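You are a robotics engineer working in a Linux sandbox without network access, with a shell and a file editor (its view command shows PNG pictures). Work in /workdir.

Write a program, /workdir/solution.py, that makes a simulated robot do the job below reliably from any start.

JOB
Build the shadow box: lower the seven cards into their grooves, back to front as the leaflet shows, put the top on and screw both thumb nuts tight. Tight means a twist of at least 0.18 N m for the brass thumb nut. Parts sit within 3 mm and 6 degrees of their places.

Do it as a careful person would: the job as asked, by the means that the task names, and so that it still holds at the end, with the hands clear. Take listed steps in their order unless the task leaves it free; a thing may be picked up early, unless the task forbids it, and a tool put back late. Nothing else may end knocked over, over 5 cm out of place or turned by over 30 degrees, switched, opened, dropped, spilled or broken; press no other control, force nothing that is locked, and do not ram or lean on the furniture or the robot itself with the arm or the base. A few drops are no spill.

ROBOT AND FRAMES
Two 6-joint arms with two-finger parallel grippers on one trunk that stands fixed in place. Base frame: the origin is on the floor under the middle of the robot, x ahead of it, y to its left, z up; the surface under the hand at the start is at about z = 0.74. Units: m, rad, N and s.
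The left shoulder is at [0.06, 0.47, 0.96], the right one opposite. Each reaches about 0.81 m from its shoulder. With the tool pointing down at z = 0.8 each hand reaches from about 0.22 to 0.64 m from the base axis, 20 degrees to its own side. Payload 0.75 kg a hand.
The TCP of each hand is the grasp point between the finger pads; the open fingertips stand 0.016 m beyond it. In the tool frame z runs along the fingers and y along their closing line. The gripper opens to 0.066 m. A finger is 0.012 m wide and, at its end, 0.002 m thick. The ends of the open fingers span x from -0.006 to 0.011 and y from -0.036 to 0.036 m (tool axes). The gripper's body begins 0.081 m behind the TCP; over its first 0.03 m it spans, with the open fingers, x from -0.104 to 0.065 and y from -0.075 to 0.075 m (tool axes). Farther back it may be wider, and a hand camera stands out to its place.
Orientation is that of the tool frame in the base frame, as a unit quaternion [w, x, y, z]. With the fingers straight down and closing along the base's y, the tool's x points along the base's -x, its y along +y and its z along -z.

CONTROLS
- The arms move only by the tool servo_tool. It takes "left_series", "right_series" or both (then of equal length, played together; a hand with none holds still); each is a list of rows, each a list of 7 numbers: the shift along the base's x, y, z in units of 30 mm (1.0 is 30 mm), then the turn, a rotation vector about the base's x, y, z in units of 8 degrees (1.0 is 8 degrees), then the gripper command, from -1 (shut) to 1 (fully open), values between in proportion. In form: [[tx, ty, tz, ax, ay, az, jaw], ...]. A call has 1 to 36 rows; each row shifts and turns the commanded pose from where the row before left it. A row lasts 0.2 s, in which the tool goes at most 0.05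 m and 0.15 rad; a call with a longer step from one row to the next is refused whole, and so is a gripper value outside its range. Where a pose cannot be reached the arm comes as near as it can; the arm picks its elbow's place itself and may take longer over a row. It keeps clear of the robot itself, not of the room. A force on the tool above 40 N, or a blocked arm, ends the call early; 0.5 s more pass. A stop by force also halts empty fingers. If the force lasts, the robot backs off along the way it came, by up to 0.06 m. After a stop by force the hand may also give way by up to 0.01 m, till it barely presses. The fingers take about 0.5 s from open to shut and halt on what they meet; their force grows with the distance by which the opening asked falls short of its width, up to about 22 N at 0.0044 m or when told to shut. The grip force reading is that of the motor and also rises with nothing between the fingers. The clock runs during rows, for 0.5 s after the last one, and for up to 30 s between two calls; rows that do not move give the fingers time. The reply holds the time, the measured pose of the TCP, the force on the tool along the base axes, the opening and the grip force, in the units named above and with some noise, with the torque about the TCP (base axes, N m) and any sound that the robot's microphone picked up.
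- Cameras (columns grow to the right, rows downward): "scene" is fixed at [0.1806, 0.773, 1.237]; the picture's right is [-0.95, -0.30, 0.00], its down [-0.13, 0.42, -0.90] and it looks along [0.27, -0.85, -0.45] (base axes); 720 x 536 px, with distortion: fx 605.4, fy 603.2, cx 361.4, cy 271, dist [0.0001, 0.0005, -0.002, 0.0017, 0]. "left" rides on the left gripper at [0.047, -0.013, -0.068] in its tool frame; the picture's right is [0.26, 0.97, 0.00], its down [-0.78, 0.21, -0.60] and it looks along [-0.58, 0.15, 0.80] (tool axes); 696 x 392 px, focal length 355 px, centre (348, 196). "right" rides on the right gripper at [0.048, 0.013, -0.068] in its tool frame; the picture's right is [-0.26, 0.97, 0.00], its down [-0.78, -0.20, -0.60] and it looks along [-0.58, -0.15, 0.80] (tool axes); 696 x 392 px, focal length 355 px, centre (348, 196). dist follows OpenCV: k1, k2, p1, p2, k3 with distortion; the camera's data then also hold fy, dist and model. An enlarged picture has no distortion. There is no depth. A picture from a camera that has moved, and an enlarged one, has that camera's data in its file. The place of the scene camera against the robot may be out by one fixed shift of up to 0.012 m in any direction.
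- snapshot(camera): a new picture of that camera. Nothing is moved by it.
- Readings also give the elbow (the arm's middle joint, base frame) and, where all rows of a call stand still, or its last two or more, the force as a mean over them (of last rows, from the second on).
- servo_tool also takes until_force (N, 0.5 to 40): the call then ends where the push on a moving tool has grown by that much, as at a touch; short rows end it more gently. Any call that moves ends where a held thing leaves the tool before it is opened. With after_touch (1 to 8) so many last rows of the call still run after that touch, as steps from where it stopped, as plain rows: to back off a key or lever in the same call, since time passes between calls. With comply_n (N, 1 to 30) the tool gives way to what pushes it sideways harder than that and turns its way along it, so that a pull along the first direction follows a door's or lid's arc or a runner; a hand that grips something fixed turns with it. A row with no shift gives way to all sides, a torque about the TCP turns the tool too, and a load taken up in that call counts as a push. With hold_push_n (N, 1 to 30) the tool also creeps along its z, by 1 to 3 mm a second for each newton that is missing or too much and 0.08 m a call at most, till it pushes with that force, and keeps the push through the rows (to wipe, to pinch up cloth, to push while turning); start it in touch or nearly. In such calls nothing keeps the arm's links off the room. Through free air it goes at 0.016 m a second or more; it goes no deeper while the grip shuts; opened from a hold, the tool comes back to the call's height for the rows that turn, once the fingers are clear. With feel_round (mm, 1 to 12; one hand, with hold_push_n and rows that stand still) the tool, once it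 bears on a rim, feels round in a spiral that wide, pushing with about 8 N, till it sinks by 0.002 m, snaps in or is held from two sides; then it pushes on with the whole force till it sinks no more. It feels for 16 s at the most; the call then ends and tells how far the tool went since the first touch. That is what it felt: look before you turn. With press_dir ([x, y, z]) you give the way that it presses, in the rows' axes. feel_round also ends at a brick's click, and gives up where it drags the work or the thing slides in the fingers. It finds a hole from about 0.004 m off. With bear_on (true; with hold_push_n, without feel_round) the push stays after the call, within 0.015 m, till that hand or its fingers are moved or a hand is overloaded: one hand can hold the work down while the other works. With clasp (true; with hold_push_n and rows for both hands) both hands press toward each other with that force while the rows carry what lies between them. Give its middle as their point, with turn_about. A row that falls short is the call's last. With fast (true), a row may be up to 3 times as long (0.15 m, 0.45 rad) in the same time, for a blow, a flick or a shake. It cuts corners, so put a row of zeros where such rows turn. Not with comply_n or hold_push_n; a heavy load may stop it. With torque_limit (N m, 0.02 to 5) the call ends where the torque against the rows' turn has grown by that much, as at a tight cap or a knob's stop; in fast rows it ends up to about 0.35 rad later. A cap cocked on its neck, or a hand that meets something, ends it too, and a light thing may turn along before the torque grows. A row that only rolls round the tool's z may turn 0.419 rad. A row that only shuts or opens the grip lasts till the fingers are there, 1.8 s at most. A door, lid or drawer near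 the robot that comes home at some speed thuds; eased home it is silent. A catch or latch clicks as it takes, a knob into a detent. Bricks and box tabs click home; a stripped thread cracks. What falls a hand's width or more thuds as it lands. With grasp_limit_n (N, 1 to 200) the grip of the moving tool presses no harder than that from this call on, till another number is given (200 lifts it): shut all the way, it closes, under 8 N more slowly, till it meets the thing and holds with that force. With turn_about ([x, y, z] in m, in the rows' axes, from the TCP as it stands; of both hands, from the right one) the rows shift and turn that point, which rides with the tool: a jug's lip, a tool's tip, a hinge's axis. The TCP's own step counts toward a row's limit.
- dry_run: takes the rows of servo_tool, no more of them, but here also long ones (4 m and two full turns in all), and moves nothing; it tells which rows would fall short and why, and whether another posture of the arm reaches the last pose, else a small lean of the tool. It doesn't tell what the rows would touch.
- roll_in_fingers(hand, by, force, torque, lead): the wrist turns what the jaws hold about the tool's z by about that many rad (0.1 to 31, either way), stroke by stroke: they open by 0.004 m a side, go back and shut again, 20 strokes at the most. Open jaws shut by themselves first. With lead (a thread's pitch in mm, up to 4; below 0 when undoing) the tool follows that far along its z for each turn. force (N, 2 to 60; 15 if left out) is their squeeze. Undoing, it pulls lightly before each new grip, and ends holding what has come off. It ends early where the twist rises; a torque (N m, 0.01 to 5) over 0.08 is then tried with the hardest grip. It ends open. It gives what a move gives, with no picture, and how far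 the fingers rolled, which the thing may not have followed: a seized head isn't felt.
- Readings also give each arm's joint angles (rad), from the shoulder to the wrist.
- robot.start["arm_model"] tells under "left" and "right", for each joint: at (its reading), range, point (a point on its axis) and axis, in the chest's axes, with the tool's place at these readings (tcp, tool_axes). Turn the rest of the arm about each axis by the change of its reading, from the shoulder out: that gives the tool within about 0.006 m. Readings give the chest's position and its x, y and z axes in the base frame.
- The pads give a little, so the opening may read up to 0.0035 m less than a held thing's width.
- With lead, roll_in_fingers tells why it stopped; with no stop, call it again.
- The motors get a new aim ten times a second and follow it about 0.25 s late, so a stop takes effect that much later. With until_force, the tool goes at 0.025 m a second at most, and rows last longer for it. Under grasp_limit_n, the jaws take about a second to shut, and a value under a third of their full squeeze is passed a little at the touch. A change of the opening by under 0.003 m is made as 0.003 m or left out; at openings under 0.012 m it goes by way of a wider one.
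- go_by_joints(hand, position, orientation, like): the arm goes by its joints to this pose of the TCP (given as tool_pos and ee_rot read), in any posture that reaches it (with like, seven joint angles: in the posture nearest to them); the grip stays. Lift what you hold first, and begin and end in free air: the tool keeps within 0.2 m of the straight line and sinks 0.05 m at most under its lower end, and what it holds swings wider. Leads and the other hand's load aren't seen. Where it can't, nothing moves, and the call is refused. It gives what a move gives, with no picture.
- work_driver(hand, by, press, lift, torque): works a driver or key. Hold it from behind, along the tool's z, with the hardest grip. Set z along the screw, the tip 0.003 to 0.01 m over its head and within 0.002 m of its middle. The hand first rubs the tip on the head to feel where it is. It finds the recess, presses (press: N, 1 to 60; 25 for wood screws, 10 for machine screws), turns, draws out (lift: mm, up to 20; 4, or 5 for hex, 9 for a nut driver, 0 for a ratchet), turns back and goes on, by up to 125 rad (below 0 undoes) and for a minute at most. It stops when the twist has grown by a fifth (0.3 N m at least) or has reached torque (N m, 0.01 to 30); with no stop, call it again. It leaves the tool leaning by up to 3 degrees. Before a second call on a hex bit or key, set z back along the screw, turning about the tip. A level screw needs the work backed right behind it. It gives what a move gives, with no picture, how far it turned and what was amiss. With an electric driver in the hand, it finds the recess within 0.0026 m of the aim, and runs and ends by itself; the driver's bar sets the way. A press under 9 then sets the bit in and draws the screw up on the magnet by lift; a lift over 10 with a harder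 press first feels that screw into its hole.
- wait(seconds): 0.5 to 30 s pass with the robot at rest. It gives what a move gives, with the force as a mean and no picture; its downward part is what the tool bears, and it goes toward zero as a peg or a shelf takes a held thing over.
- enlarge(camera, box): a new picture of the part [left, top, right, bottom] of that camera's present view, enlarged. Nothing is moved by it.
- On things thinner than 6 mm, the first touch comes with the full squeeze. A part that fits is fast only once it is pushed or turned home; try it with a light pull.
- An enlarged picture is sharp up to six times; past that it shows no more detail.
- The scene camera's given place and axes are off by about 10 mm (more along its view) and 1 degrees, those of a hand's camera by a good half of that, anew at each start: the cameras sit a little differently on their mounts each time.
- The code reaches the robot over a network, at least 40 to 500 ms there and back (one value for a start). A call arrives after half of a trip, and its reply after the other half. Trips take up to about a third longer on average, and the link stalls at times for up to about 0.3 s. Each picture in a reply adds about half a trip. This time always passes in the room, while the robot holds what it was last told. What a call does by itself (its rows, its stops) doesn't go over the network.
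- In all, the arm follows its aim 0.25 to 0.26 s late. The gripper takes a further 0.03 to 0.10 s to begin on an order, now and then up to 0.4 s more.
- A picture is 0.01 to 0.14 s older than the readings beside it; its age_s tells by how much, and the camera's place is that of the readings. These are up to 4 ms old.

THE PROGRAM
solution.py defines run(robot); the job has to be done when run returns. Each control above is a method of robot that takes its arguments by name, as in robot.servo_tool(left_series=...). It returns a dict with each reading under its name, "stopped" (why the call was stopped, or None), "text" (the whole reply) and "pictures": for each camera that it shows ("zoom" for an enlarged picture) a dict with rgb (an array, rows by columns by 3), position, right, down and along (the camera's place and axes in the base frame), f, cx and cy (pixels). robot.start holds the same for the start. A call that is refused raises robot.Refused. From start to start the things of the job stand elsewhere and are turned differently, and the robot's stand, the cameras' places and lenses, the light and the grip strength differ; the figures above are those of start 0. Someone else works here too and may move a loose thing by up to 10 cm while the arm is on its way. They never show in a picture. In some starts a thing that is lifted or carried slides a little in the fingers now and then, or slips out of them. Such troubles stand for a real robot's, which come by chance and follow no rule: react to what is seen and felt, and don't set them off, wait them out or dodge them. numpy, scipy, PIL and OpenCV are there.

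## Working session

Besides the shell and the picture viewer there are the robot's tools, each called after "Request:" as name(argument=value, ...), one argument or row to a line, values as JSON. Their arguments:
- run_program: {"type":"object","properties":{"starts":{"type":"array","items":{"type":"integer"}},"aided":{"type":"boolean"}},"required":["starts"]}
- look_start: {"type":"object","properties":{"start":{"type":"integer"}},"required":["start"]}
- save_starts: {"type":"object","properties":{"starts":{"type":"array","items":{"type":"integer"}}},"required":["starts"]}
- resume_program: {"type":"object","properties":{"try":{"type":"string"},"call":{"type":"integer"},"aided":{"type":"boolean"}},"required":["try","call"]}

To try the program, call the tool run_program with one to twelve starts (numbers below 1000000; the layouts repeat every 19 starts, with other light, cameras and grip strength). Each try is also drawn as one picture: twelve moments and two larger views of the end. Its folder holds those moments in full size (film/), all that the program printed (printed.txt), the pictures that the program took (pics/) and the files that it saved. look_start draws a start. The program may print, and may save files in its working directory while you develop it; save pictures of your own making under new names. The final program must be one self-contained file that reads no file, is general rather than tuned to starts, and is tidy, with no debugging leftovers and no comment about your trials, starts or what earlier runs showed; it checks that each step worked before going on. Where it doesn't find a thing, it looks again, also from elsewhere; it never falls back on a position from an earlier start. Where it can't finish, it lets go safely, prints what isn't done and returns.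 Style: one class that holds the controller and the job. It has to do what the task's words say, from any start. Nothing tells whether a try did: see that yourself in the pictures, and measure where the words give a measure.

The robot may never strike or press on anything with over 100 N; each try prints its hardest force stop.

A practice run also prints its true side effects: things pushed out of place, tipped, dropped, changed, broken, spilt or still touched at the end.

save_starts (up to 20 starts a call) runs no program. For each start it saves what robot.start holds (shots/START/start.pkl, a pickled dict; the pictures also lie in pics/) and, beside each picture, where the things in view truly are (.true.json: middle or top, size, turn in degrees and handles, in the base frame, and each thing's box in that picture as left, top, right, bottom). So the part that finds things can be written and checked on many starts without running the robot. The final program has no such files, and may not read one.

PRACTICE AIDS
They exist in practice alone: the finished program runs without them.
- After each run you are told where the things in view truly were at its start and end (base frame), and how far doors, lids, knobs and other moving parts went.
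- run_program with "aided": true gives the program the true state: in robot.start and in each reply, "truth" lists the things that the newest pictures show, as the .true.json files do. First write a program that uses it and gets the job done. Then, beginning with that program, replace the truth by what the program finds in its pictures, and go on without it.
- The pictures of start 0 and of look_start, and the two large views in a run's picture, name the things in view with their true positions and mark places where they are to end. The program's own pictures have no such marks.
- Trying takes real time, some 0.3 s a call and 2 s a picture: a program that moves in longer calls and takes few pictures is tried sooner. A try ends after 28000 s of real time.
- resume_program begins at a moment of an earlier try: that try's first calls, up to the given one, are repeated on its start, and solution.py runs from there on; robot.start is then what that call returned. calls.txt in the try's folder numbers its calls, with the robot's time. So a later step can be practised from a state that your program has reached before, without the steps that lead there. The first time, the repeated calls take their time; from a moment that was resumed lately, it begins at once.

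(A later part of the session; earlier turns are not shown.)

```bash
cd /workdir && cat src/f_find.py src/i_top.py
```

```text
    # Finding things

    def find_eye(self, pic):
        """The camera's place on its hand, from the outlines of the open fingers."""
        hand = pic["hand"]
        bright = pic["rgb"].max(2, keepdims=True).repeat(3, 2)
        whole = variant(pic, clear=np.ones_like(pic["clear"]))
        fingers, spread = finger_model(pic["opening"]), [0.01] * 3 + [0.006] * 3
        guesses = [shift(x, y, z) @ inv(self.mounts[hand] @ pic["turned"]) for z in np.linspace(-0.016, 0.016, 9)
                   for x in np.linspace(-0.012, 0.012, 5) for y in np.linspace(-0.012, 0.012, 5)]
        T, _, _ = fit(variant(whole, tone=soften(np.clip(bright, 50, 125))), fingers, guesses, 21, spread,
                      slide=True, reaches=(10, 8, 5, 4))
        T, quality, _ = refine(variant(whole, tone=soften(bright)), fingers, T, spread, reaches=(3, 2))
        return quality, inv(pic["turned"] @ T)

    def on_plane(self, pic, pixel, height):
        """The point at that height over the tray's floor that the pixel shows."""
        camera = self.camera(pic)
        ray = camera[:3, :3] @ [pixel[0] - pic["cx"], pixel[1] - pic["cy"], pic["f"]]
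        return camera[:3, 3] + ray * (self.floor + height - camera[2, 3]) / min(ray[2], -1e-6)

    def patches(self, pic, height, least):
        """Where the picture's paint lies on the table in patches of at least that area, largest first."""
        joined = cv2.morphologyEx(np.uint8(pic["paint"] > 0.5), cv2.MORPH_CLOSE, np.ones((5, 5)))
        _, _, stats, middles = cv2.connectedComponentsWithStats(joined)
        found = []
        for area, pixel in zip(stats[1:, cv2.CC_STAT_AREA], middles[1:]):
            if area > 20:
                point = self.on_plane(pic, pixel, height)
                area *= (norm(point - self.camera(pic)[:3, 3]) / pic["f"]) ** 2
                if area > least and 0.15 < point[0] < 0.78 and abs(point[1]) < 0.65:
                    found.append((area, point - [0, 0, height]))
        return [point for _, point in sorted(found, key=lambda item: -item[0])[:4]]

    def fit_standing(self, pic, shape, guesses, within, spread, blockers=()):
        """Fit a thing that stands at the guesses' height, up to within from them. Returns its pose and the quality."""
        camera = self.camera(pic)
        back = inv(camera)
        middle = (shape["a"].max(0) + shape["a"].min(0)) / 2
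        for radius in (within, 0.006):
            radius *= pic["f"] / norm(apply(back @ guesses[0], middle))
            T, quality, _ = fit(pic, shape, [back @ guess for guess in guesses], min(radius, 150), spread, blockers)
            if T is None:
                return None, 0
            found = camera @ T
            height = guesses[0][2, 3] + middle[2] - self.floor
            guesses = [level(self.on_plane(pic, project(pic, apply(T, middle)), height) - middle, yaw_of(found))]
        return found, quality * self.share_in_view(pic, shape, T)

    @staticmethod
    def share_in_view(pic, shape, T):
        wide = variant(pic, cx=pic["cx"] + 500, cy=pic["cy"] + 500, clear=np.pad(np.ones_like(pic["clear"]), 500, "edge"))
        return len(edge_points(pic, shape, T, 6, False)[0]) / max(len(edge_points(wide, shape, T, 6, False)[0]), 1)

    def spot_frame(self, pic):
        """The frame's pose in the camera's frame and the quality, with nothing known of its place."""
        best = (None, 0)
        for point in self.patches(painted(pic, "oak"), 0.05, 0.005):
            guesses = []
            for yaw in np.arange(-30, 31, 10) * DEG:
                T = inv(self.camera(pic)) @ level(point, yaw)
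                middle = apply(T, [0, 0, 0.05])
                guesses += [pose(middle * farther, rotmat(unit(middle) * roll * DEG)) @ T
                            for roll in (-4, 0, 4) for farther in np.linspace(-0.12, 0.12, 7)]
            T, quality, _ = fit(pic, self.shape, guesses, 0.08 * pic["f"], ROUGH)
            if quality > best[1] and self.share_in_view(pic, self.shape, T) > 0.6:
                best = (T, quality)
        return best

    def sight_frame(self, pic, blockers=()):
        """The frame's pose in the camera's frame and the quality, sought ever wider round where it was last seen."""
        expected = inv(self.camera(pic)) @ self.frame
        middle, steps = apply(expected, [0, 0, 0.05]), sorted(np.linspace(-0.1, 0.1, 7), key=abs)
        misjudged = [pose(middle * 0.6 * step, rotmat(unit(middle) * roll * DEG)) @ expected
                     for step in steps for roll in (-3, 0, 3)]
        moved = [[expected @ level([x, y, 0], yaw * DEG) for y in steps for yaw in range(-30, 31, 5)] for x in steps]
        best = (None, 0)
        for guesses, radius in [([expected], 0.03), (misjudged, 0.08)] + [(row, 0.07) for row in moved]:
            T, quality, _ = fit(pic, self.shape, guesses, radius * pic["f"], ROUGH, blockers)
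            if quality > best[1] and self.share_in_view(pic, self.shape, T) > 0.3:
                best = refine(pic, self.shape, T, ROUGH, blockers)[:2]
            if best[1] > 0.6:
                break
        return best

    def holders(self):
        return [self.places[colour] for colour in CARDS if colour in self.places]

    def spot(self, pic, part, on_box=False):
        """The pose and the quality of the best match for a loose part in the picture, on the table or on the box."""
        back, under = inv(self.camera(pic)), np.array([0, 0, NUT_SEAT * on_box])
        if not on_box:
            pic = variant(pic, clear=pic["clear"] & ~silhouette(pic, BULK, back @ self.frame))
        if part in CARDS:
            pic = painted(pic, part)
            spread = [0.01, 0.01, 0.002, 0.005, 0.02, 0.05]
            found = [self.fit_standing(pic, CARD, [level(point, yaw) for yaw in np.arange(-84, 85, 6) * DEG], 0.05, spread)
                     for point in self.patches(pic, 0.04, 0.0005)]
        elif part == "nut":
            brass, spread = painted(pic, "brass"), [0.01, 0.01, 0.001, 0.003, 0.003, 0.01]
            points = [point + under for point in self.patches(brass, under[2] + 0.01, 0.0002)]
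            points += [point + [0, 0, HOLDER_HEIGHT] for point in self.patches(brass, HOLDER_HEIGHT + 0.01, 0.0002)
                       if any((np.abs(apply(inv(holder), point)[:2]) < [0.013, 0.04]).all() for holder in self.holders())]
            found = [self.fit_standing(pic, NUT, [level(point, 0)], 0.01, spread) for point in points]
            found = [(T, quality * painted_share(brass, NUT, back @ T)) for T, quality in found
                     if quality and norm((apply(self.frame, STUDS) - T[:3, 3])[:, :2], axis=1).min() > 0.012]
        else:
            oak, found = painted(pic, "oak"), []
            for point in self.patches(oak, under[2] + 0.015, 0.002):
                guesses = [back @ level(point + under + [0, 0, 0.009], yaw) for yaw in np.arange(0, 180, 6) * DEG]
                T, quality, _ = fit(pic, TOP, guesses, 0.12 * pic["f"], ROUGH, reaches=(12, 8, 5, 3, 2))
                if quality:
                    found.append((inv(back) @ T, quality * self.share_in_view(pic, TOP, T) * painted_share(oak, TOP, T)))
        found = [(T, quality) for T, quality in found if quality and not (on_box and norm((T - self.frame)[:2, 3]) > 0.09)]
        return max(found, key=lambda item: item[1], default=(None, 0))

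    def nearer_hand(self, point):
        return "left" if point[1] > self.frame[1, 3] else "right"

    def find(self, part):
        """Look for a loose part: on the box if it may have fallen there, where it was last seen, then all over."""
        views = [(apply(self.frame, [0, 0, NUT_SEAT]), 0)] if self.again and part not in CARDS else []
        views += [(self.places[part][:3, 3], 0)] if part in self.places else []
        views += [(self.home[:3, 3] + [x, side * y, 0], azimuth) for x, y, azimuth in LOOKOUTS for side in (1, -1)]
        for target, azimuth in views:
            for _ in range(2):
                pic = self.view(self.nearer_hand(target), target + [0, 0, 0.03], azimuth, 60, 0.31)
                T, quality = self.spot(pic, part, on_box=target[2] > self.floor + 0.07)
                self.note("find", part, quality, None if T is None else untwist(T) * [1e3, 1e3, 1e3, 57, 57, 57])
                if quality < 0.25:
                    break
                if quality > (0.55 if part == "top" else 0.45) and norm((T[:3, 3] - target)[:2]) < 0.05:
                    self.places[part] = T
                    return T
                target = T[:3, 3]
        raise Trouble("it is nowhere to be seen")

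    def calibrate(self, sightings, eyes):
        """Fit the joint offsets, the cameras' places and the frame's pose to the sightings. Returns each one's miss."""
        corners = np.array([[x, y, z] for x in (-0.039, 0.039) for y in (-0.074, 0.074) for z in (0, WALL_TOP)])
        first = self.camera(sightings[0][0]) @ sightings[0][1]
        start = np.r_[first[:2, 3], self.floor, yaw_of(first), np.zeros(24)]
        spread = np.r_[1, 1, 0.005, 1, ([0.012, 0.007, 0.012, 0.035, 0.035, 0.045] + [0.0005] * 3 + [0.003] * 3) * 2]

        def adopt(values):
            self.frame, self.floor = level(values[:3], values[3]), values[2]
            for hand, own in zip(SIDE, values[4:].reshape(2, 12)):
                self.offsets[hand], self.eyes[hand] = own[:6], eyes[hand] @ twist(own[6:])

        def misses(values):
            adopt(values)
            apart = [(project(pic, apply(inv(self.camera(pic)) @ self.frame, corners))
                      - project(pic, apply(T, corners))) / pic["f"] for pic, T in sightings]
            return np.r_[np.ravel(apart) / 0.002, (values - start) / spread]

        result = least_squares(misses, start, x_scale=0.01, loss="soft_l1")
        adopt(result.x)
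        return norm(result.fun[:-len(start)].reshape(len(sightings), -1), axis=1) / 4

    def seek_frame(self):
        """Look from place to place till the frame shows. Returns the pictures that show it, each with its pose there."""
        for x, y in ((0.47, -0.02), (0.53, 0.08), (0.53, -0.12), (0.38, 0.08), (0.38, -0.12)):
            pics = [self.view(hand, np.array([x, y, 0.77]), 30, 50, 0.38) for hand in SIDE]
            spotted = [(pic, *self.spot_frame(pic)) for pic in pics]
            self.note("frame", [round(quality, 2) for _, _, quality in spotted])
            sightings = [(pic, T) for pic, T, quality in spotted if quality > 0.5]
            for pic, T in sightings:
                self.frame = self.camera(pic) @ T
                return sightings
        raise Trouble("the frame is nowhere to be seen")

    def survey(self):
        """Look over the table, find the frame and calibrate the arms on it."""
        pics = []
        for hand, side in SIDE.items():
            for azimuth in (0, 25, -25):
                pic = self.view(hand, np.array([0.47, side * 0.26 - 0.02, 0.77]), azimuth, 55, 0.38)
                quality, eye = self.find_eye(pic)
                self.note("eye", hand, quality)
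                if quality > 0.75:
                    break
            else:
                raise Trouble(f"the {hand} camera does not show its fingers")
            self.eyes[hand] = eye
            pics.append(self.develop(pic))
        sightings, eyes = self.seek_frame(), dict(self.eyes)
        self.calibrate(sightings, eyes)
        for hand in SIDE:
            for azimuth, dip in ((10, 40), (65, 30), (35, 35), (25, 55), (50, 45)):
                pic = self.view(hand, apply(self.frame, [0, 0, 0.055]), azimuth, dip, 0.28, 1.3)
                T, quality = self.sight_frame(pic)
                self.note("frame", quality)
                if quality > 0.5:
                    sightings.append((pic, T))
                if sum(seen["hand"] == hand for seen, _ in sightings) == 3:
                    break
        misses = self.calibrate(sightings, eyes)
        self.note("misses", misses)
        if misses.max() > 0.7 and len(sightings) > 5:
            del sightings[misses.argmax()]
            misses = self.calibrate(sightings, eyes)
        self.note("calibrated", misses, self.frame[:3, 3] / MM, yaw_of(self.frame) / DEG)
        if len(misses) < 5 or misses.max() > 1.2:
            raise Trouble("the pictures of the frame do not agree")
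        self.home = self.frame
        self.rim = self.find_rim(pics + [pic for pic, _ in sightings])
        nearer = [self.view(hand, apply(self.frame, [0.01, side * 0.19, 0.05]), 8, 52, 0.33) for hand, side in SIDE.items()]
        for part in CARDS + ["top", "nut"]:
            for pic in nearer + pics:
                T, quality = self.spot(pic, part)
                if quality > (0.55 if part == "top" else 0.45):
                    self.places[part] = T
                    self.note(part, quality, T[:3, 3] / MM, rotvec(T[:3, :3]) / DEG)
                    break

    def find_rim(self, pics):
        """The x at which the tray's free floor ends in front of the frame."""
        xs = self.frame[0, 3] - np.arange(0.056, 0.25, 0.004)
        points = np.stack(np.broadcast_arrays(xs[:, None], self.frame[1, 3] + np.linspace(-0.09, 0.09, 19), self.floor), 2)
        free = np.zeros(points.shape[:2], bool)
        for pic in pics:
            pixels = project(pic, apply(inv(self.camera(pic)), points))
            free |= sample(np.pad(painted(pic, "tray")["paint"], 1), pixels + 1) > 0.5
        return xs[np.argmin(np.r_[free.mean(1)[:-1] > 0.85, False])]

    def note(self, *words):
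        pass
    # The top

    def strain(self, hand, T):
        """How awkward it is for the arm to have its tool at T."""
        yaw, *lean = tool_angles(T)
        far = max(self.stretch(hand, T) - 0.56, 0)
        return (far / 0.02) ** 4 + ((SIDE[hand] * yaw / DEG - 20) / 80) ** 4 + (norm(lean) / DEG / 30) ** 2

    def has_room(self, T):
        """Whether a hand at T keeps clear of the box and the cards' holders."""
        things = [(self.shape, self.frame)] + [(HOLDER, place) for place in self.holders()]
        parts = finger_model(ROUND_OPENING, whole=True), GRIPPER
        return all(gap(thing, part, inv(place) @ T) > 2 * MM for thing, place in things for part in parts)

    def round_grip(self, hand, point, place, goals):
        """The grip on a round part that suits its place and one of its goals best.

        Returns the part's pose in the tool's frame, and that goal.
        """
        choices = []
        for lean in range(-30, 31, 10):
            for yaw in ALL_ROUND:
                axes = rotmat([0, 0, yaw]) @ tool_pose((0, 0, 0), 0, (0, -lean * DEG))[:3, :3]
                grip = pose(point - axes @ FINGERTIP, axes)
                strain, best = min((self.strain(hand, goal @ grip), k) for k, goal in enumerate(goals))
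                choices.append((strain + self.strain(hand, place @ grip) + 5 * (lean < 0), grip, goals[best]))
        for _, grip, goal in sorted(choices, key=lambda choice: choice[0]):
            if not any(self.is_awkward(hand, T @ grip) for T in (place, goal)):
                if self.has_room(place @ grip) and self.has_room(place @ grip @ shift(z=-0.045)):
                    return inv(grip), goal
        raise Trouble("the hand has no room to take it")

    def measure_top(self, hand, held):
        """Find the frame and the held top in the other hand's picture. Returns the top's pose in the tool's frame."""
        pic = self.see_with_frame(hand, [(TOP, self.tool(hand) @ held)])
        tool = inv(self.camera(pic)) @ self.tool(hand)
        slips = [pivot(KNOB, np.array([x, y, z]) @ held[:3, :3] * DEG)
                 for x in (-6, 0, 6) for y in range(-24, 25, 6) for z in (-6, 0, 6)]
        T, quality = fit_held(pic, TOP, tool @ held, slips, 0.04 * pic["f"], FAIR)
        if quality < 0.5:
            raise Trouble("it is not in the fingers")
        self.note("top", quality, untwist(inv(self.frame) @ self.camera(pic) @ T) * [1e3, 1e3, 1e3, 57, 57, 57],
                  "moved", untwist(inv(tool @ held) @ T) * [1e3, 1e3, 1e3, 57, 57, 57])
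        return inv(tool) @ T

    def top_is_on(self, hand):
        """Whether the other hand sees the top lie flat on the frame."""
        seat = shift(z=WALL_TOP)
        pic = self.see_with_frame(hand, [(TOP, self.frame @ seat)])
        frame = inv(self.camera(pic)) @ self.frame
        T, quality, _ = fit(pic, TOP, [frame @ seat], 0.03 * pic["f"], FAIR)
        self.note("top on", quality, None if T is None else apply(inv(frame @ seat) @ T - np.eye(4), STUDS).ravel() / MM)
        if quality < 0.62:
            return False
        off = apply(inv(frame @ seat) @ T, STUDS) - STUDS
        if np.abs(off).max() > 3 * MM:
            return False
        self.join(top_solids(*np.clip(off.mean(0)[:2] / MM, -0.8, 0.8), WALL_TOP / MM))
        return True

    def put_top_on(self):
        if self.again and self.top_is_on("right"):
            return
        top = self.find("top")
        hand = self.nearer_hand(top[:3, 3])
        self.watch(OTHER[hand])
        ends = [self.frame @ level([0, 0, STUD_TOP], turn) for turn in (0, np.pi)]
        held, end = self.round_grip(hand, KNOB, top, ends)
        turn = inv(ends[0]) @ end
        self.travel(hand, shift(z=0.05) @ top @ inv(held))
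        pic = self.look(hand)
        back = inv(self.camera(pic))
        T, quality, _ = fit(pic, TOP, [back @ top], 0.06 * pic["f"], [0.005] * 3 + [0.03] * 3, slide=True)
        self.note("top", quality, None if T is None else untwist(inv(back @ top) @ T) * [1e3, 1e3, 1e3, 57, 57, 57])
        if quality < 0.45:
            raise Trouble("it is not where it was seen")
        top = inv(back) @ T
        self.grasp(hand, top @ inv(held), ROUND_OPENING, 21.4 * MM)
        held = inv(self.tool(hand)) @ top

        def holding_at(height, aside=(0, 0)):
            return self.frame @ shift(*aside, height) @ turn @ inv(held)

        self.carry(hand, holding_at(STUD_TOP + 0.027))
        for aside in SEARCH:
            held = self.measure_top(hand, held)
            self.move(hand, holding_at(STUD_TOP + 0.008), pace=0.012)
            held = self.measure_top(hand, held)
            self.line_up(hand, holding_at(STUD_TOP + 0.004, aside), apply(held, STUDS), 1 * MM)
            self.move(hand, holding_at(STUD_TOP - 0.012, aside), pace=0.006, pressing=True)
            held = self.measure_top(hand, held)
            if (apply(inv(self.frame) @ self.tool(hand) @ held, STUDS)[:, 2] < STUD_TOP - 0.005).all():
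                break
            self.rise(hand, 0.02, pace=0.012)
        else:
            raise Trouble("it does not go onto the studs")
        self.move(hand, holding_at(WALL_TOP), pace=0.008, pressing=True)
        self.release(hand, 0.04)
        if not self.top_is_on(hand):
            raise Trouble("it does not lie on the frame")
```

```bash
cd /workdir && cat src/j_nuts.py src/k_job.py; cat dev/harness.py dev/devtest.py dev/devrun.py dev/tools.py
```

```text
    # The nuts

    def measure_nut(self, pic, guess):
        """The pose in the tool's frame of the nut that is near the fingers."""
        eye = self.eyes[pic["hand"]]
        slips = [pivot(NUT_GRIP, tip * DEG * guess[1, :3]) for tip in range(-30, 31, 5)]
        spread = [0.01, 0.01, 0.01, 0.06, 0.06, 0.001]
        T, quality = fit_held(pic, NUT, inv(eye) @ guess, slips, 0.1 * pic["f"], spread, slide=True)
        if quality < 0.55:
            self.note("nut", quality)
            raise Trouble("the nut is not at the fingers")
        self.note("nut", quality, untwist(inv(guess) @ eye @ T) * [1e3, 1e3, 1e3, 57, 57, 57], (eye @ T)[:3, 3] / MM,
                  "in frame", (inv(self.frame) @ self.camera(pic) @ T)[:3, 3] / MM)
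        return eye @ T

    def measure_nut_and_stud(self, hand, guess, side):
        """Measure the nut, and that side's stud under it, in one picture by that hand."""
        pic = self.look(hand)
        nut = self.measure_nut(pic, guess)
        camera = self.camera(pic)
        back = inv(camera)
        spread, blockers = [0.005] * 3 + [0.01] * 3, [(NUT, back @ self.tool(hand) @ nut)]
        T, quality, _ = fit(pic, self.shape, [back @ self.frame], 0.08 * pic["f"], spread, blockers, slide=True)
        self.note("box", quality, None if T is None else untwist(inv(self.frame) @ inv(back) @ T) * [1e3, 1e3, 1e3, 57, 57, 57])
        if quality > 0.4:
            # From so near only a part of the box shows, which tells little of its distance and its tilt.
            stud = np.array([0, SIDE[side] * STUD_Y, THREAD_TOP])
            known, seen = apply(back @ self.frame, stud), apply(T, stud)
            seen *= 0.3 + 0.7 * norm(known) / norm(seen)
            self.frame = level(apply(camera, seen), yaw_of(camera @ T)) @ pose(-stud)
        return nut

    def nut_is_on(self, hand, side):
        """Whether the other hand sees a nut sit on the thread of that side's stud."""
        seat = shift(0, SIDE[side] * STUD_Y, THREAD_TOP)
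        pic = self.see_with_frame(hand, [(NUT, self.frame @ seat)])
        expected = inv(self.camera(pic)) @ self.frame @ seat
        _, quality, _ = refine(pic, NUT, expected, [0.002] * 3 + [0.03, 0.03, 0.001], reaches=(4, 3, 2))
        self.note("nut on", quality)
        if quality < 0.5:
            return False
        heights = NUT_SEAT / MM + 4, THREAD_TOP / MM + 13
        self.join([with_edges(cone(0, SIDE[side] * STUD_Y / MM, heights, (12.85, 12.85)), 0)])
        return True

    def put_nut_on(self, side):
        if self.again and self.nut_is_on("right", side):
            return
        nut = level(self.find("nut")[:3, 3], 0)
        hand, stud = self.nearer_hand(nut[:3, 3]), SIDE[side] * STUD_Y
        self.watch(OTHER[hand])
        ends = [self.frame @ level([0, stud, STUD_TOP + 0.015], turn) for turn in ALL_ROUND]
        held, end = self.round_grip(hand, NUT_GRIP, nut, ends)
        turn = inv(ends[0]) @ end
        self.travel(hand, nut @ inv(held) @ shift(z=-0.045))
        seen = self.tool(hand) @ self.measure_nut(self.look(hand), inv(self.tool(hand)) @ nut)
        nut = level(seen[:3, 3], 0)
        self.grasp(hand, nut @ inv(held), ROUND_OPENING, 25.4 * MM)
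        held = inv(self.tool(hand)) @ nut

        def holding_at(height, aside=(0, 0)):
            return self.frame @ shift(aside[0], stud + aside[1], height) @ turn @ inv(held)

        self.carry(hand, holding_at(STUD_TOP + 0.03))
        for aside in SEARCH:
            self.see_with_frame(hand, [(NUT, self.tool(hand) @ held)])
            self.move(hand, holding_at(STUD_TOP + 0.014), pace=0.012)
            held = self.measure_nut_and_stud(hand, held, side)
            self.line_up(hand, holding_at(STUD_TOP + 0.004, aside), [held[:3, 3]], 0.8 * MM)
            self.move(hand, holding_at(THREAD_TOP - 0.002, aside), pace=0.006, pressing=True)
            held = self.measure_nut(self.look(hand), held)
            nut = inv(self.frame) @ self.tool(hand) @ held
            self.note("hole", (nut[:3, 3] - [0, stud, 0]) / MM, np.arccos(nut[2, 2]) / DEG)
            if nut[2, 3] < THREAD_TOP + 0.004 and norm(nut[:2, 2]) < 10 * DEG:
                break
            self.rise(hand, 0.015, pace=0.012)
        else:
            raise Trouble("it does not go onto its stud")
        self.release(hand, 0.04)
        if not self.nut_is_on(hand, side):
            raise Trouble("it does not sit on its stud")

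    def wrist(self, hand):
        """The last joint's angle, counted the way that tightens."""
        return -SIDE[hand] * self.angles(hand)[5]

    def roll(self, hand, by, rate=0.41, **options):
        """Set the jaws, then turn the last joint alone."""
        count = int(abs(by) / rate) + 1
        return self.play(hand, [np.zeros(6)] + [np.r_[0, 0, 0, self.spindles[hand] * by / count]] * count, **options)

    def find_spindle(self, hand, by):
        """Learn the axis of the commanded pose, from which the tool sags, by the wobble of a roll in free air."""
        self.spindles[hand] = before = self.reading(hand)[:3, 2]
        turn = rotmat(before * by)
        self.roll(hand, by)
        wobble = np.linalg.lstsq(turn - np.eye(3), self.reading(hand)[:3, 2] - before, rcond=1e-3)[0]
        self.spindles[hand] = unit(before + turn @ wobble)
        self.note("wobble", wobble * 1e3)

    def steady_box(self, hand):
        """Hold the box by the nut on the hand's side, too lightly to undo it."""
        nut = self.frame @ shift(0, SIDE[hand] * STUD_Y, NUT_SEAT + 0.003)
        grip = self.pinch(hand, apply(nut, [0, 0, 0.01]), yaw_of(self.frame), 55 * DEG) @ shift(z=0.004)
        self.jaws[hand] = 0.05
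        self.travel(hand, shift(z=0.02) @ grip @ shift(z=-0.03))
        self.move(hand, grip @ shift(z=-0.025))
        seen = self.tool(hand) @ self.measure_nut(self.look(hand), inv(self.tool(hand)) @ nut)
        grip = pose((seen - nut)[:3, 3]) @ grip
        self.move(hand, grip, pace=0.012)
        self.settle(hand, grip, 1.8 * MM)
        if self.grip(hand, 0, grasp_limit_n=12) < 0.02:
            raise Trouble("the other hand missed its hold")

    def centre_on_nut(self, hand):
        """Bring the fingers round the nut, with the wrist's axis on the stud. Returns the nut's height over its seat."""
        seat = shift(0, SIDE[hand] * STUD_Y, NUT_SEAT)
        for _ in range(5):
            guess = inv(self.tool(hand)) @ self.frame @ seat @ shift(z=0.003)
            nut = self.tool(hand) @ self.measure_nut_and_stud(hand, guess, hand)
            goal = tool_pose(nut[:3, 3] + [0, 0, 0.02], yaw_of(self.frame) + 90 * DEG) @ shift(-0.7 * MM)
            off = apply(inv(goal), self.tool(hand)[:3, 3])
            self.note("off", off / MM)
            if (np.abs(off) < [2 * MM, 3.5 * MM, 1.9 * MM]).all():
                break
            if off[2] < -0.015:
                self.settle(hand, shift(z=0.018) @ goal, 2.5 * MM)
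            self.move(hand, goal, pace=0.012)
            self.settle(hand, goal, 1.4 * MM, 3)
        return (inv(self.frame @ seat) @ nut)[2, 3]

    def firm_up(self, hand):
        """Turn the gripped nut on in small steps. Returns the greatest twist that the wrist bore over two of them."""
        twists, most = [0], 0
        while len(twists) < 10 and most < FIRM:
            self.play(hand, [np.r_[0, 0, 0, self.spindles[hand] * 0.04]] + [np.zeros(6)] * 2)
            if self.state[hand + "_opening"] < 0.021:
                break
            twists.append(-np.dot(self.state[hand + "_wrist_torque"], self.reading(hand)[:3, 2]))
            self.note("twist", twists[-1], self.state[hand + "_opening"], self.wrist(hand), self.state[hand + "_finger_force"])
            most = max(most, np.mean(twists[-2:]))
        return most

    def tighten(self, hand):
        """Screw the nut on the hand's side down, stroke by stroke, while the other hand holds the box."""
        self.steady_box(OTHER[hand])
        for _ in range(4):
            self.jaws[hand] = 0.036
            self.travel(hand, tool_pose(apply(self.frame, [0, SIDE[hand] * STUD_Y, 0.155]), yaw_of(self.frame) - 50 * DEG))
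            self.find_spindle(hand, -140 * DEG)
            for _ in range(20):
                height, start = self.centre_on_nut(hand), self.wrist(hand)
                self.note("height", height / MM)
                self.jaws[hand] = 0
                if self.roll(hand, min(3.6, 2.6 - start), 0.41 if height > 1.3 * MM else 0.2, torque_limit=0.12):
                    break
                self.jaws[hand] = 0.036
                self.roll(hand, start - self.wrist(hand))
            else:
                raise Trouble("the nut does not run down")
            borne = self.firm_up(hand) if height < 3 * MM else 0
            self.release(hand, 0.036)
            if borne > TIGHT:
                break
        else:
            raise Trouble("the nut does not get tight")
        print(f"The {hand} nut is down and bore {borne:.2f} N m.")
        self.grip(OTHER[hand], 0.05, grasp_limit_n=200)
        self.release(OTHER[hand], 0.05)
    # The job

    def let_go(self):
        """Put what the hands hold back where it was taken, and lift them clear."""
        for hand in SIDE:
            if hand in self.taken and not self.is_empty(hand):
                self.rise(hand, 0.03)
                self.travel(hand, shift(z=0.03) @ self.taken[hand], 0.23)
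                self.settle(hand, shift(z=0.02) @ self.taken[hand])
                self.move(hand, self.taken[hand], pace=0.008, pressing=True)
            self.grip(hand, min(self.state[hand + "_opening"] + 0.02, OPEN), grasp_limit_n=200)
            self.release(hand, self.jaws[hand])

    def recover(self):
        """Empty the hands and make sure of the frame's place."""
        self.let_go()
        if self.home is not None:
            try:
                self.see_with_frame("right")
            except Trouble:
                self.seek_frame()

    def attempt(self, name, step, *arguments):
        """Do a step, starting it anew where it goes wrong. Returns whether it is done."""
        for count in range(5):
            self.again = count > 0
            try:
                self.note("STEP", name)
                if self.again:
                    self.recover()
                step(*arguments)
                return True
            except Trouble as trouble:
                self.note("TROUBLE", name, trouble)
                print(f"Trouble with {name}: {trouble}.")
        return False

    def clear_hands(self, holding):
        if holding:
            self.let_go()
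        for hand, side in SIDE.items():
            self.park(hand, side * 0.28)

    def build(self):
        steps = [("finding the parts", self.survey), ("drawing the frame near", self.draw_frame_near)]
        steps += [(f"putting the {colour} card in", self.insert_card, colour) for colour in CARDS]
        steps += [("putting the top on", self.put_top_on)]
        steps += [(f"putting the {side} nut on", self.put_nut_on, side) for side in SIDE]
        steps += [(f"tightening the {side} nut", self.tighten, side) for side in ("right", "left")]
        steps += [("putting the box back", self.put_box_back)]
        while steps and self.attempt(*steps[0]):
            del steps[0]
        self.attempt("clearing the hands", self.clear_hands, bool(steps))
        print("Not done: " + "; ".join(step[0] for step in steps) + "." if steps else "The shadow box is built.")
        self.note("DONE", len(steps))


def run(robot):
    ShadowBox(robot).build()
import sys,pickle,time,traceback,numpy as np
sys.path.insert(0,'/workdir/dev')
import job
from job import *
np.set_printoptions(precision=2,suppress=True,linewidth=200)
class Dev(ShadowBox):
    def __init__(s,robot):
        s.ncall=0; s.pics=[]; s.out=open('log.txt','w'); s.t0=time.time(); s.tag=''; s.moves=[]
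        super().__init__(robot)
    def say(s,*a):
        print('%3d %5.1f'%(s.ncall,s.state['time_s']),*a,file=s.out,flush=True)
    def note(s,*a): s.say(*[round(float(x),3) if isinstance(x,(float,np.floating)) else x for x in a])
    def call(s,name,**k):
        r=super().call(name,**k); s.ncall+=1
        if name not in('servo_tool','snapshot','enlarge','wait') or r['stopped']:
            s.say('  ',name,'STOP' if r['stopped'] else '',r['stopped'],[l for l in r['text'].split('\n') if not l.startswith(('left_','right_','chest','time_s','truth','left joints','right joints'))])
        return r
    def move(s,hand,*goals,**k):
        q0=s.angles(hand); r=super().move(hand,*goals,**k); T=s.tool(hand); g=goals[-1]
        q1=s.angles(hand); qg=inverse(s.arms[hand],g,q1+s.offsets[hand])-s.offsets[hand]
        s.moves.append((hand,q0,qg,q1))
        s.say('  mv',hand,np.round(g[:3,3]*1e3),np.round(tool_angles(g)/DEG),'err',np.round((T[:3,3]-g[:3,3])*1e3,1),'%.1fdeg'%(s.miss(hand,g)[1]/DEG),'st %.3f'%s.stretch(hand,g),'F',s.state[hand+'_contact_force'],'op',s.state[hand+'_opening'])
        return r
    def look(s,hand,*a,**k):
        p=super().look(hand,*a,**k)
        s.pics.append({**{k:p[k] for k in ('f','cx','cy','hand','angles','opening','turned')},'png':cv2.imencode('.png',p['rgb'])[1],'tag':s.tag,'frame':s.frame,'nsol':len(s.solids),'call':s.ncall,'truth':s.state.get('truth'),'both':{h:(s.angles(h),s.state[h+'_opening']) for h in SIDE}})
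        return p
    def dump(s,name='log.pkl'):
        d={k:v for k,v in s.__dict__.items() if k not in('robot','out')}
        if name!='log.pkl': d['pics']=[]
        d['start']=s.__dict__.get('start') or s.robot.start
        pickle.dump(d,open(name,'wb')); s.say('DUMP',name)
def restore(f):
    d=pickle.load(open(f,'rb')); s=Dev.__new__(Dev); s.__dict__.update(d); s.out=sys.stdout
    s.robot=type('R',(),{'start':d['start']})
    for p in s.pics: p['rgb']=cv2.imdecode(p['png'],1)
    return s

def resume(robot,f):
    s=restore(f); s.robot=robot; s.state=robot.start; s.out=open('log.txt','w'); s.pics=[]
    return s
import sys,os; sys.path.insert(0,'/workdir/dev')
from harness import *
START=int(os.getcwd().split('start')[-1])
DROP={159:('left',.35),160:('right',.4)}
class D(Dev):
    done=False; what=None
    def put_nut_on(s,side):
        s.what=side; return super().put_nut_on(side)
    def carry(s,hand,goal):
        if START in DROP and s.what==DROP[START][0] and not s.done:
            s.done=True; s.rise(hand,0.025,pace=.012); s.rise(hand,goal[2,3]-s.tool(hand)[2,3],pace=.03)
            path=between(s.tool(hand),goal,.005); s.move(hand,path[int(DROP[START][1]*len(path))]); s.say('INDUCED')
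            s.grip(hand,.045); s.grip(hand,0); s.move(hand,goal)
        return super().carry(hand,goal)
    def report(s,tag):
        r=s.robot.snapshot(camera='scene')
        s.say('TRUTH',tag,[{k:v for k,v in t.items() if k in('middle','turn','turned','turn_deg','turned_deg') or 'turn' in k} for t in r.get('truth',[]) if 'nut' in t['name'] or 'frame' in t['name']])
    def firm_up(s,hand):
        s.report('before firm '+hand); r=super().firm_up(hand); s.report('after firm '+hand); return r
    def tighten(s,hand):
        super().tighten(hand); s.report('after tighten '+hand)
    def clear_hands(s,h):
        super().clear_hands(h); s.report('end')
def run(robot):
    s=D(robot)
    try: s.build()
    finally: s.dump()
import sys; sys.path.insert(0,'/workdir/dev')
from harness import *
def run(robot):
    s=Dev(robot)
    try:
        s.build()
    finally: s.dump()
import sys; sys.path.insert(0,'/workdir/dev')
from harness import *
import glob
from PIL import Image
def draw(pic,items,k=1,step=3):
    im=cv2.resize(pic['rgb'],None,fx=k,fy=k,interpolation=cv2.INTER_CUBIC)
    p={**pic,'clear':np.ones(pic['rgb'].shape[:2],bool),'tone':pic['rgb']}
    for (m,T),col in zip(items,[(0,255,0),(255,0,255),(0,255,255),(255,0,0)]*4):
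        if T is None: continue
        _,px,_=edge_points(p,m,T,step/k)
        for u in (px+0.5)*k-0.5: im[int(round(u[1])),int(round(u[0]))]=col
    return im
def save(ims,cols=2,out='/workdir/pics/a.png',scale=1):
    h=max(i.shape[0] for i in ims); w=max(i.shape[1] for i in ims)
    W=np.zeros((h*((len(ims)+cols-1)//cols),w*min(cols,len(ims)),3),np.uint8)
    for k,i in enumerate(ims):
        if i.ndim==2: i=np.repeat(i[...,None],3,2)
        W[h*(k//cols):h*(k//cols)+i.shape[0],w*(k%cols):w*(k%cols)+i.shape[1]]=i
    if scale!=1: W=cv2.resize(W,None,fx=scale,fy=scale,interpolation=cv2.INTER_AREA)
    Image.fromarray(W).save(out)
def truth(s,name):
    for T in [p['truth'] for p in s.pics[::-1]]+[s.start.get('truth')]:
        f=[t for t in T or [] if name in t['name']]
        if f: return f
    return []
def sil(pic,m,T):
    mask=np.zeros(pic['rgb'].shape[:2],np.uint8)
    for V in m['hulls']:
        C=apply(T,V)
        cv2.fillConvexPoly(mask,cv2.convexHull(np.int32(project(pic,C)*8)),1,shift=3)
    return mask
```

```bash
cd /workdir && cat src/g_frame.py src/h_cards.py | head -200; ls runs/043_start9709/pics | wc -l; cat dev/mont.py; python3 dev/mont.py 2 696 runs/043_start9709/pics/{294,318,344,353}_right.png
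```

```text
    # The frame

    @staticmethod
    def pinch(hand, point, yaw, lean):
        """The tool pose that closes along the x axis of that yaw on the point, leaning toward its own side."""
        axes = rotmat([0, 0, yaw]) @ tool_pose((0, 0, 0), SIDE[hand] * 90 * DEG, (-SIDE[hand] * lean, 0))[:3, :3]
        return pose(point - axes @ FINGERTIP, axes)

    def least_lean(self, hand, points, yaw):
        for lean in np.arange(24, 47, 2) * DEG:
            if all(self.stretch(hand, self.pinch(hand, point, yaw, lean)) < REACH for point in points):
                break
        return lean

    def join(self, solids):
        """Make a part that is in its place a part of the frame's model."""
        self.solids += solids
        self.shape = model(self.solids)

    def watch(self, hand):
        """Bring the hand to where it sees the frame and what is held over it."""
        target = apply(self.frame, [0, 0, 0.118])
        goal = self.reachable(hand, self.viewpoint(hand, target, -SIDE[hand] * 58 * DEG, 28 * DEG, 0.28))
        distance, angle = self.miss(hand, goal)
        if distance > 0.025 or angle > 0.07:
            self.travel(hand, goal)

    def see_with_frame(self, hand, blockers=()):
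        """A picture by the other hand, in which the frame is measured anew."""
        self.watch(OTHER[hand])
        pic = self.look(OTHER[hand], apply(self.frame, [0, 0, 0.128]), 1.2)
        back = inv(self.camera(pic))
        fingers = finger_model(self.state[hand + "_opening"], whole=True)
        pic["clear"] = pic["clear"] & ~silhouette(pic, fingers, back @ self.tool(hand), 3)
        T, quality = self.sight_frame(pic, [(shape, back @ place) for shape, place in blockers])
        self.note("frame", quality, None if T is None else untwist(inv(self.frame) @ inv(back) @ T) * [1e3, 1e3, 1e3, 57, 57, 57])
        if quality < 0.4:
            raise Trouble("the frame is not in sight")
        self.frame = inv(back) @ T
        return pic

    def stud_stretch(self, place):
        """How far the arms must stretch to stand upright over the studs of a frame at that place."""
        return max(self.stretch(hand, tool_pose(apply(place, [0, side * STUD_Y, 0.12]), 0)) for hand, side in SIDE.items())

    def working_place(self):
        """The nearest free place on the tray at which both hands reach their studs from straight above."""
        x, y, _ = self.frame[:3, 3]
        ends = np.array([place[1, 3] for place in self.holders()]) - y
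        room = [min([0.03, *(np.abs(ends[side * ends > 0]) - 0.16)]) for side in (-1, 1)]
        places = [level([to_x, to_y, self.floor], 0) for to_x in np.arange(min(self.rim + 0.062, x), x + MM, 0.004)
                  for to_y in y + np.linspace(-room[0], room[1], 13)]
        return min(places, key=lambda T: 20 * max(self.stud_stretch(T) - 0.562, 0) + norm((T - self.frame)[:2, 3]))

    def carry_frame(self, hand, grip, width, goal):
        """Take the frame with that grip, given in its own axes, and set it down at the goal."""
        self.watch(OTHER[hand])
        for _ in range(3):
            above = shift(z=0.065) @ self.frame @ grip
            self.travel(hand, self.reachable(hand, above))
            self.see_with_frame(hand)
            if norm((self.frame @ grip - above)[:2, 3]) < 0.008:
                break
        self.grasp(hand, self.frame @ grip, 0.04, width)
        del self.taken[hand]
        start, end = self.tool(hand), goal @ grip
        self.move(hand, self.reachable(hand, shift(z=0.01) @ start), pace=0.008)
        self.move(hand, self.reachable(hand, shift(z=0.01) @ end), pace=0.015)
        self.settle(hand, self.reachable(hand, shift(z=0.006) @ end), 4 * MM, 2)
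        self.move(hand, self.reachable(hand, shift(z=-0.002) @ end), pace=0.006, pressing=True)
        self.frame = self.tool(hand) @ inv(grip)
        self.release(hand, 0.04)
        self.see_with_frame(hand)
        if norm((self.frame - goal)[:2, 3]) > 0.025:
            raise Trouble("the frame has not come along")

    def draw_frame_near(self):
        """Carry the empty frame by a side wall to the working place."""
        if self.stud_stretch(self.frame) > 0.575:
            hand = "left" if self.frame[1, 3] > 0 else "right"
            axes = tool_pose((0, 0, 0), 0, (0, -28 * DEG))[:3, :3]
            grip = pose([0, SIDE[hand] * 64.3 * MM, WALL_TOP - 0.016] - axes @ FINGERTIP, axes)
            self.carry_frame(hand, grip, 19.5 * MM, self.working_place())

    def put_box_back(self):
        """Carry the finished box by its knob to where the frame stood."""
        if norm((self.frame - self.home)[:2, 3]) > 0.03:
            hand = "left" if self.home[1, 3] > 0 else "right"
            held, _ = self.round_grip(hand, KNOB + [0, 0, WALL_TOP], self.frame, [self.home])
            self.carry_frame(hand, inv(held), 21.4 * MM, self.home)
    # The cards

    def take_card(self, hand, colour):
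        """Pinch the card in its holder. Returns its pose in the tool's frame."""
        card = self.places[colour]
        top, yaw = apply(card, [0, 0, CARD_HEIGHT]), yaw_of(card)
        over_frame = apply(self.frame, [GROOVES[colour], 0, STUD_TOP + CARD_HEIGHT + 0.03])
        lean = self.least_lean(hand, [top + [0, 0, 0.02], over_frame], yaw)
        self.travel(hand, self.pinch(hand, top + [0, 0, 0.06], yaw, lean))
        self.move(hand, self.reachable(hand, self.pinch(hand, top + [0, 0, 0.04], yaw, lean)))
        guesses = [level(card[:3, 3], yaw + turn) for turn in np.arange(-12, 13, 3) * DEG]
        pic = painted(self.look(hand), colour)
        seen, quality = self.fit_standing(pic, CARD, guesses, 0.015, [0.01, 0.01, 0.001, 0.003, 0.02, 0.05])
        self.note(colour, quality, None if seen is None else ((apply(seen, [0, 0, CARD_HEIGHT]) - top) / MM, rotvec(seen[:3, :3]) / DEG))
        if quality < 0.1:
            raise Trouble("it is not where it was seen")
        card = level(card[:3, 3], yaw_of(seen)) @ shift(-apply(inv(seen), top)[0])
        self.grasp(hand, self.pinch(hand, apply(card, [0, 0, CARD_HEIGHT - 0.008]), yaw_of(card), lean), 0.024, 2.4 * MM)
        return inv(self.tool(hand)) @ card

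    def square_card(self, hand, held, square):
        """Turn the card back square in the fingers by rocking it over its low corner, beside its holder."""
        beside = shift(-0.025) @ self.taken[hand]
        corner = min(CORNERS, key=lambda point: apply(beside @ held, point)[2])
        touch = pose(apply(beside @ (square - held), corner)) @ beside
        self.travel(hand, shift(z=0.05) @ touch, 0.24)
        self.settle(hand, shift(z=0.03) @ touch, 4 * MM)
        self.move(hand, shift(z=-0.008) @ touch, shift(z=-0.008) @ beside, pace=0.008, pressing=True)

    def measure_card(self, hand, colour, held):
        """Find the frame and the held card in the other hand's picture. Returns the card's pose in the tool's frame."""
        pic = self.see_with_frame(hand, [(CARD, self.tool(hand) @ held)])
        back = inv(self.camera(pic))
        tool, blockers = back @ self.tool(hand), [(FRAME, back @ self.frame)]
        slips = [shift(y=y) @ pivot(np.array([0, 0, CARD_HEIGHT]), [roll * DEG, 0, 0])
                 for y in np.linspace(-0.02, 0.02, 5) for roll in range(-28, 29, 4)]
        T, quality = fit_held(painted(pic, colour), CARD, tool @ held, slips, 0.05 * pic["f"], FAIR, blockers)
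        self.note(colour, quality, None if T is None else untwist(shift(-GROOVES[colour]) @ inv(back @ self.frame) @ T) * [1e3, 1e3, 1e3, 57, 57, 57],
                  "moved", None if T is None else untwist(inv(tool @ held) @ T) * [1e3, 1e3, 1e3, 57, 57, 57])
        if quality < 0.5:
            raise Trouble("it is not in the fingers")
        # The picture is least sure of the distance, which the pinch tells as well.
        tip = apply(tool, FINGERTIP)
        return inv(tool) @ pose(tip * 0.5 * apply(inv(T), tip)[0] / (tip @ T[:3, 0])) @ T

    def card_is_home(self, hand, colour):
        """Whether the other hand sees the card's colour end just where its top edge belongs."""
        seat = shift(GROOVES[colour], 0, GROOVE_FOOT)
        pic = painted(self.see_with_frame(hand, [(CARD, self.frame @ seat)]), colour)
        points = [[(0, y, CARD_HEIGHT + over * MM) for y in np.linspace(-0.04, 0.04, 17)] for over in (-5, -3, 5, 7, 9, 11)]
        share = sample(pic["paint"], project(pic, apply(inv(self.camera(pic)) @ self.frame @ seat, points)))
        self.note("seat", colour, share.mean(1))
        if share[:2].mean() - share[2:].mean() < 0.3:
            return False
        self.join([with_edges(card_solid(GROOVES[colour] / MM, GROOVE_FOOT / MM), 0)])
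        return True

    def insert_card(self, colour):
        if self.again and self.card_is_home("right", colour):
            return
        if self.again or colour not in self.places:
            self.find(colour)
        hand = self.nearer_hand(self.places[colour][:3, 3])
        self.watch(OTHER[hand])
        held = square = self.take_card(hand, colour)

        def holding_at(height, aside=(0, 0)):
            return self.frame @ shift(GROOVES[colour] + aside[0], aside[1], height) @ inv(held)

        self.carry(hand, holding_at(STUD_TOP + 0.015))
        for aside in SEARCH:
            held = self.measure_card(hand, colour, held)
            if self.is_awkward(hand, holding_at(STUD_TOP + 0.008)):
                self.square_card(hand, held, square)
                held = square
                self.carry(hand, holding_at(STUD_TOP + 0.015))
                continue
            self.settle(hand, holding_at(STUD_TOP + 0.008), 3 * MM)
            self.line_up(hand, holding_at(WALL_TOP + 0.005, aside), apply(held, CORNERS), [1.2 * MM, 2 * MM])
            self.move(hand, holding_at(WALL_TOP - 0.017, aside), pace=0.008, pressing=True)
            held = self.measure_card(hand, colour, held)
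            off = apply(shift(-GROOVES[colour]) @ inv(self.frame) @ self.tool(hand) @ held, CORNERS) - CORNERS
            self.note("corners", off.ravel() / MM)
            if (np.abs(off) < [3.8 * MM, 6 * MM, WALL_TOP - 0.01]).all():
                break
            self.rise(hand, 0.04, pace=0.012)
        else:
            raise Trouble("it does not enter its groove")
        self.move(hand, holding_at(GROOVE_FOOT + 0.012), pace=0.012, pressing=True)
        self.release(hand, 0.014)
        if not self.card_is_home(hand, colour):
            raise Trouble("it has not gone down its groove")
302
import sys,glob
from PIL import Image,ImageDraw
def mont(fs,out,cols=3,w=600):
    ims=[Image.open(f).convert('RGB') for f in fs]
    h=max(int(i.height*w/i.width) for i in ims)
    W=Image.new('RGB',(w*min(cols,len(ims)),h*((len(ims)+cols-1)//cols)))
    for k,(i,f) in enumerate(zip(ims,fs)):
        i=i.resize((w,int(i.height*w/i.width)),Image.LANCZOS); ImageDraw.Draw(i).text((3,3),f.split('/')[-1],fill=(255,255,0)); W.paste(i,(w*(k%cols),h*(k//cols)))
    W.save(out)
if __name__=='__main__': mont(sys.argv[3:],'/workdir/pics/a.png',int(sys.argv[1]),int(sys.argv[2]))
```

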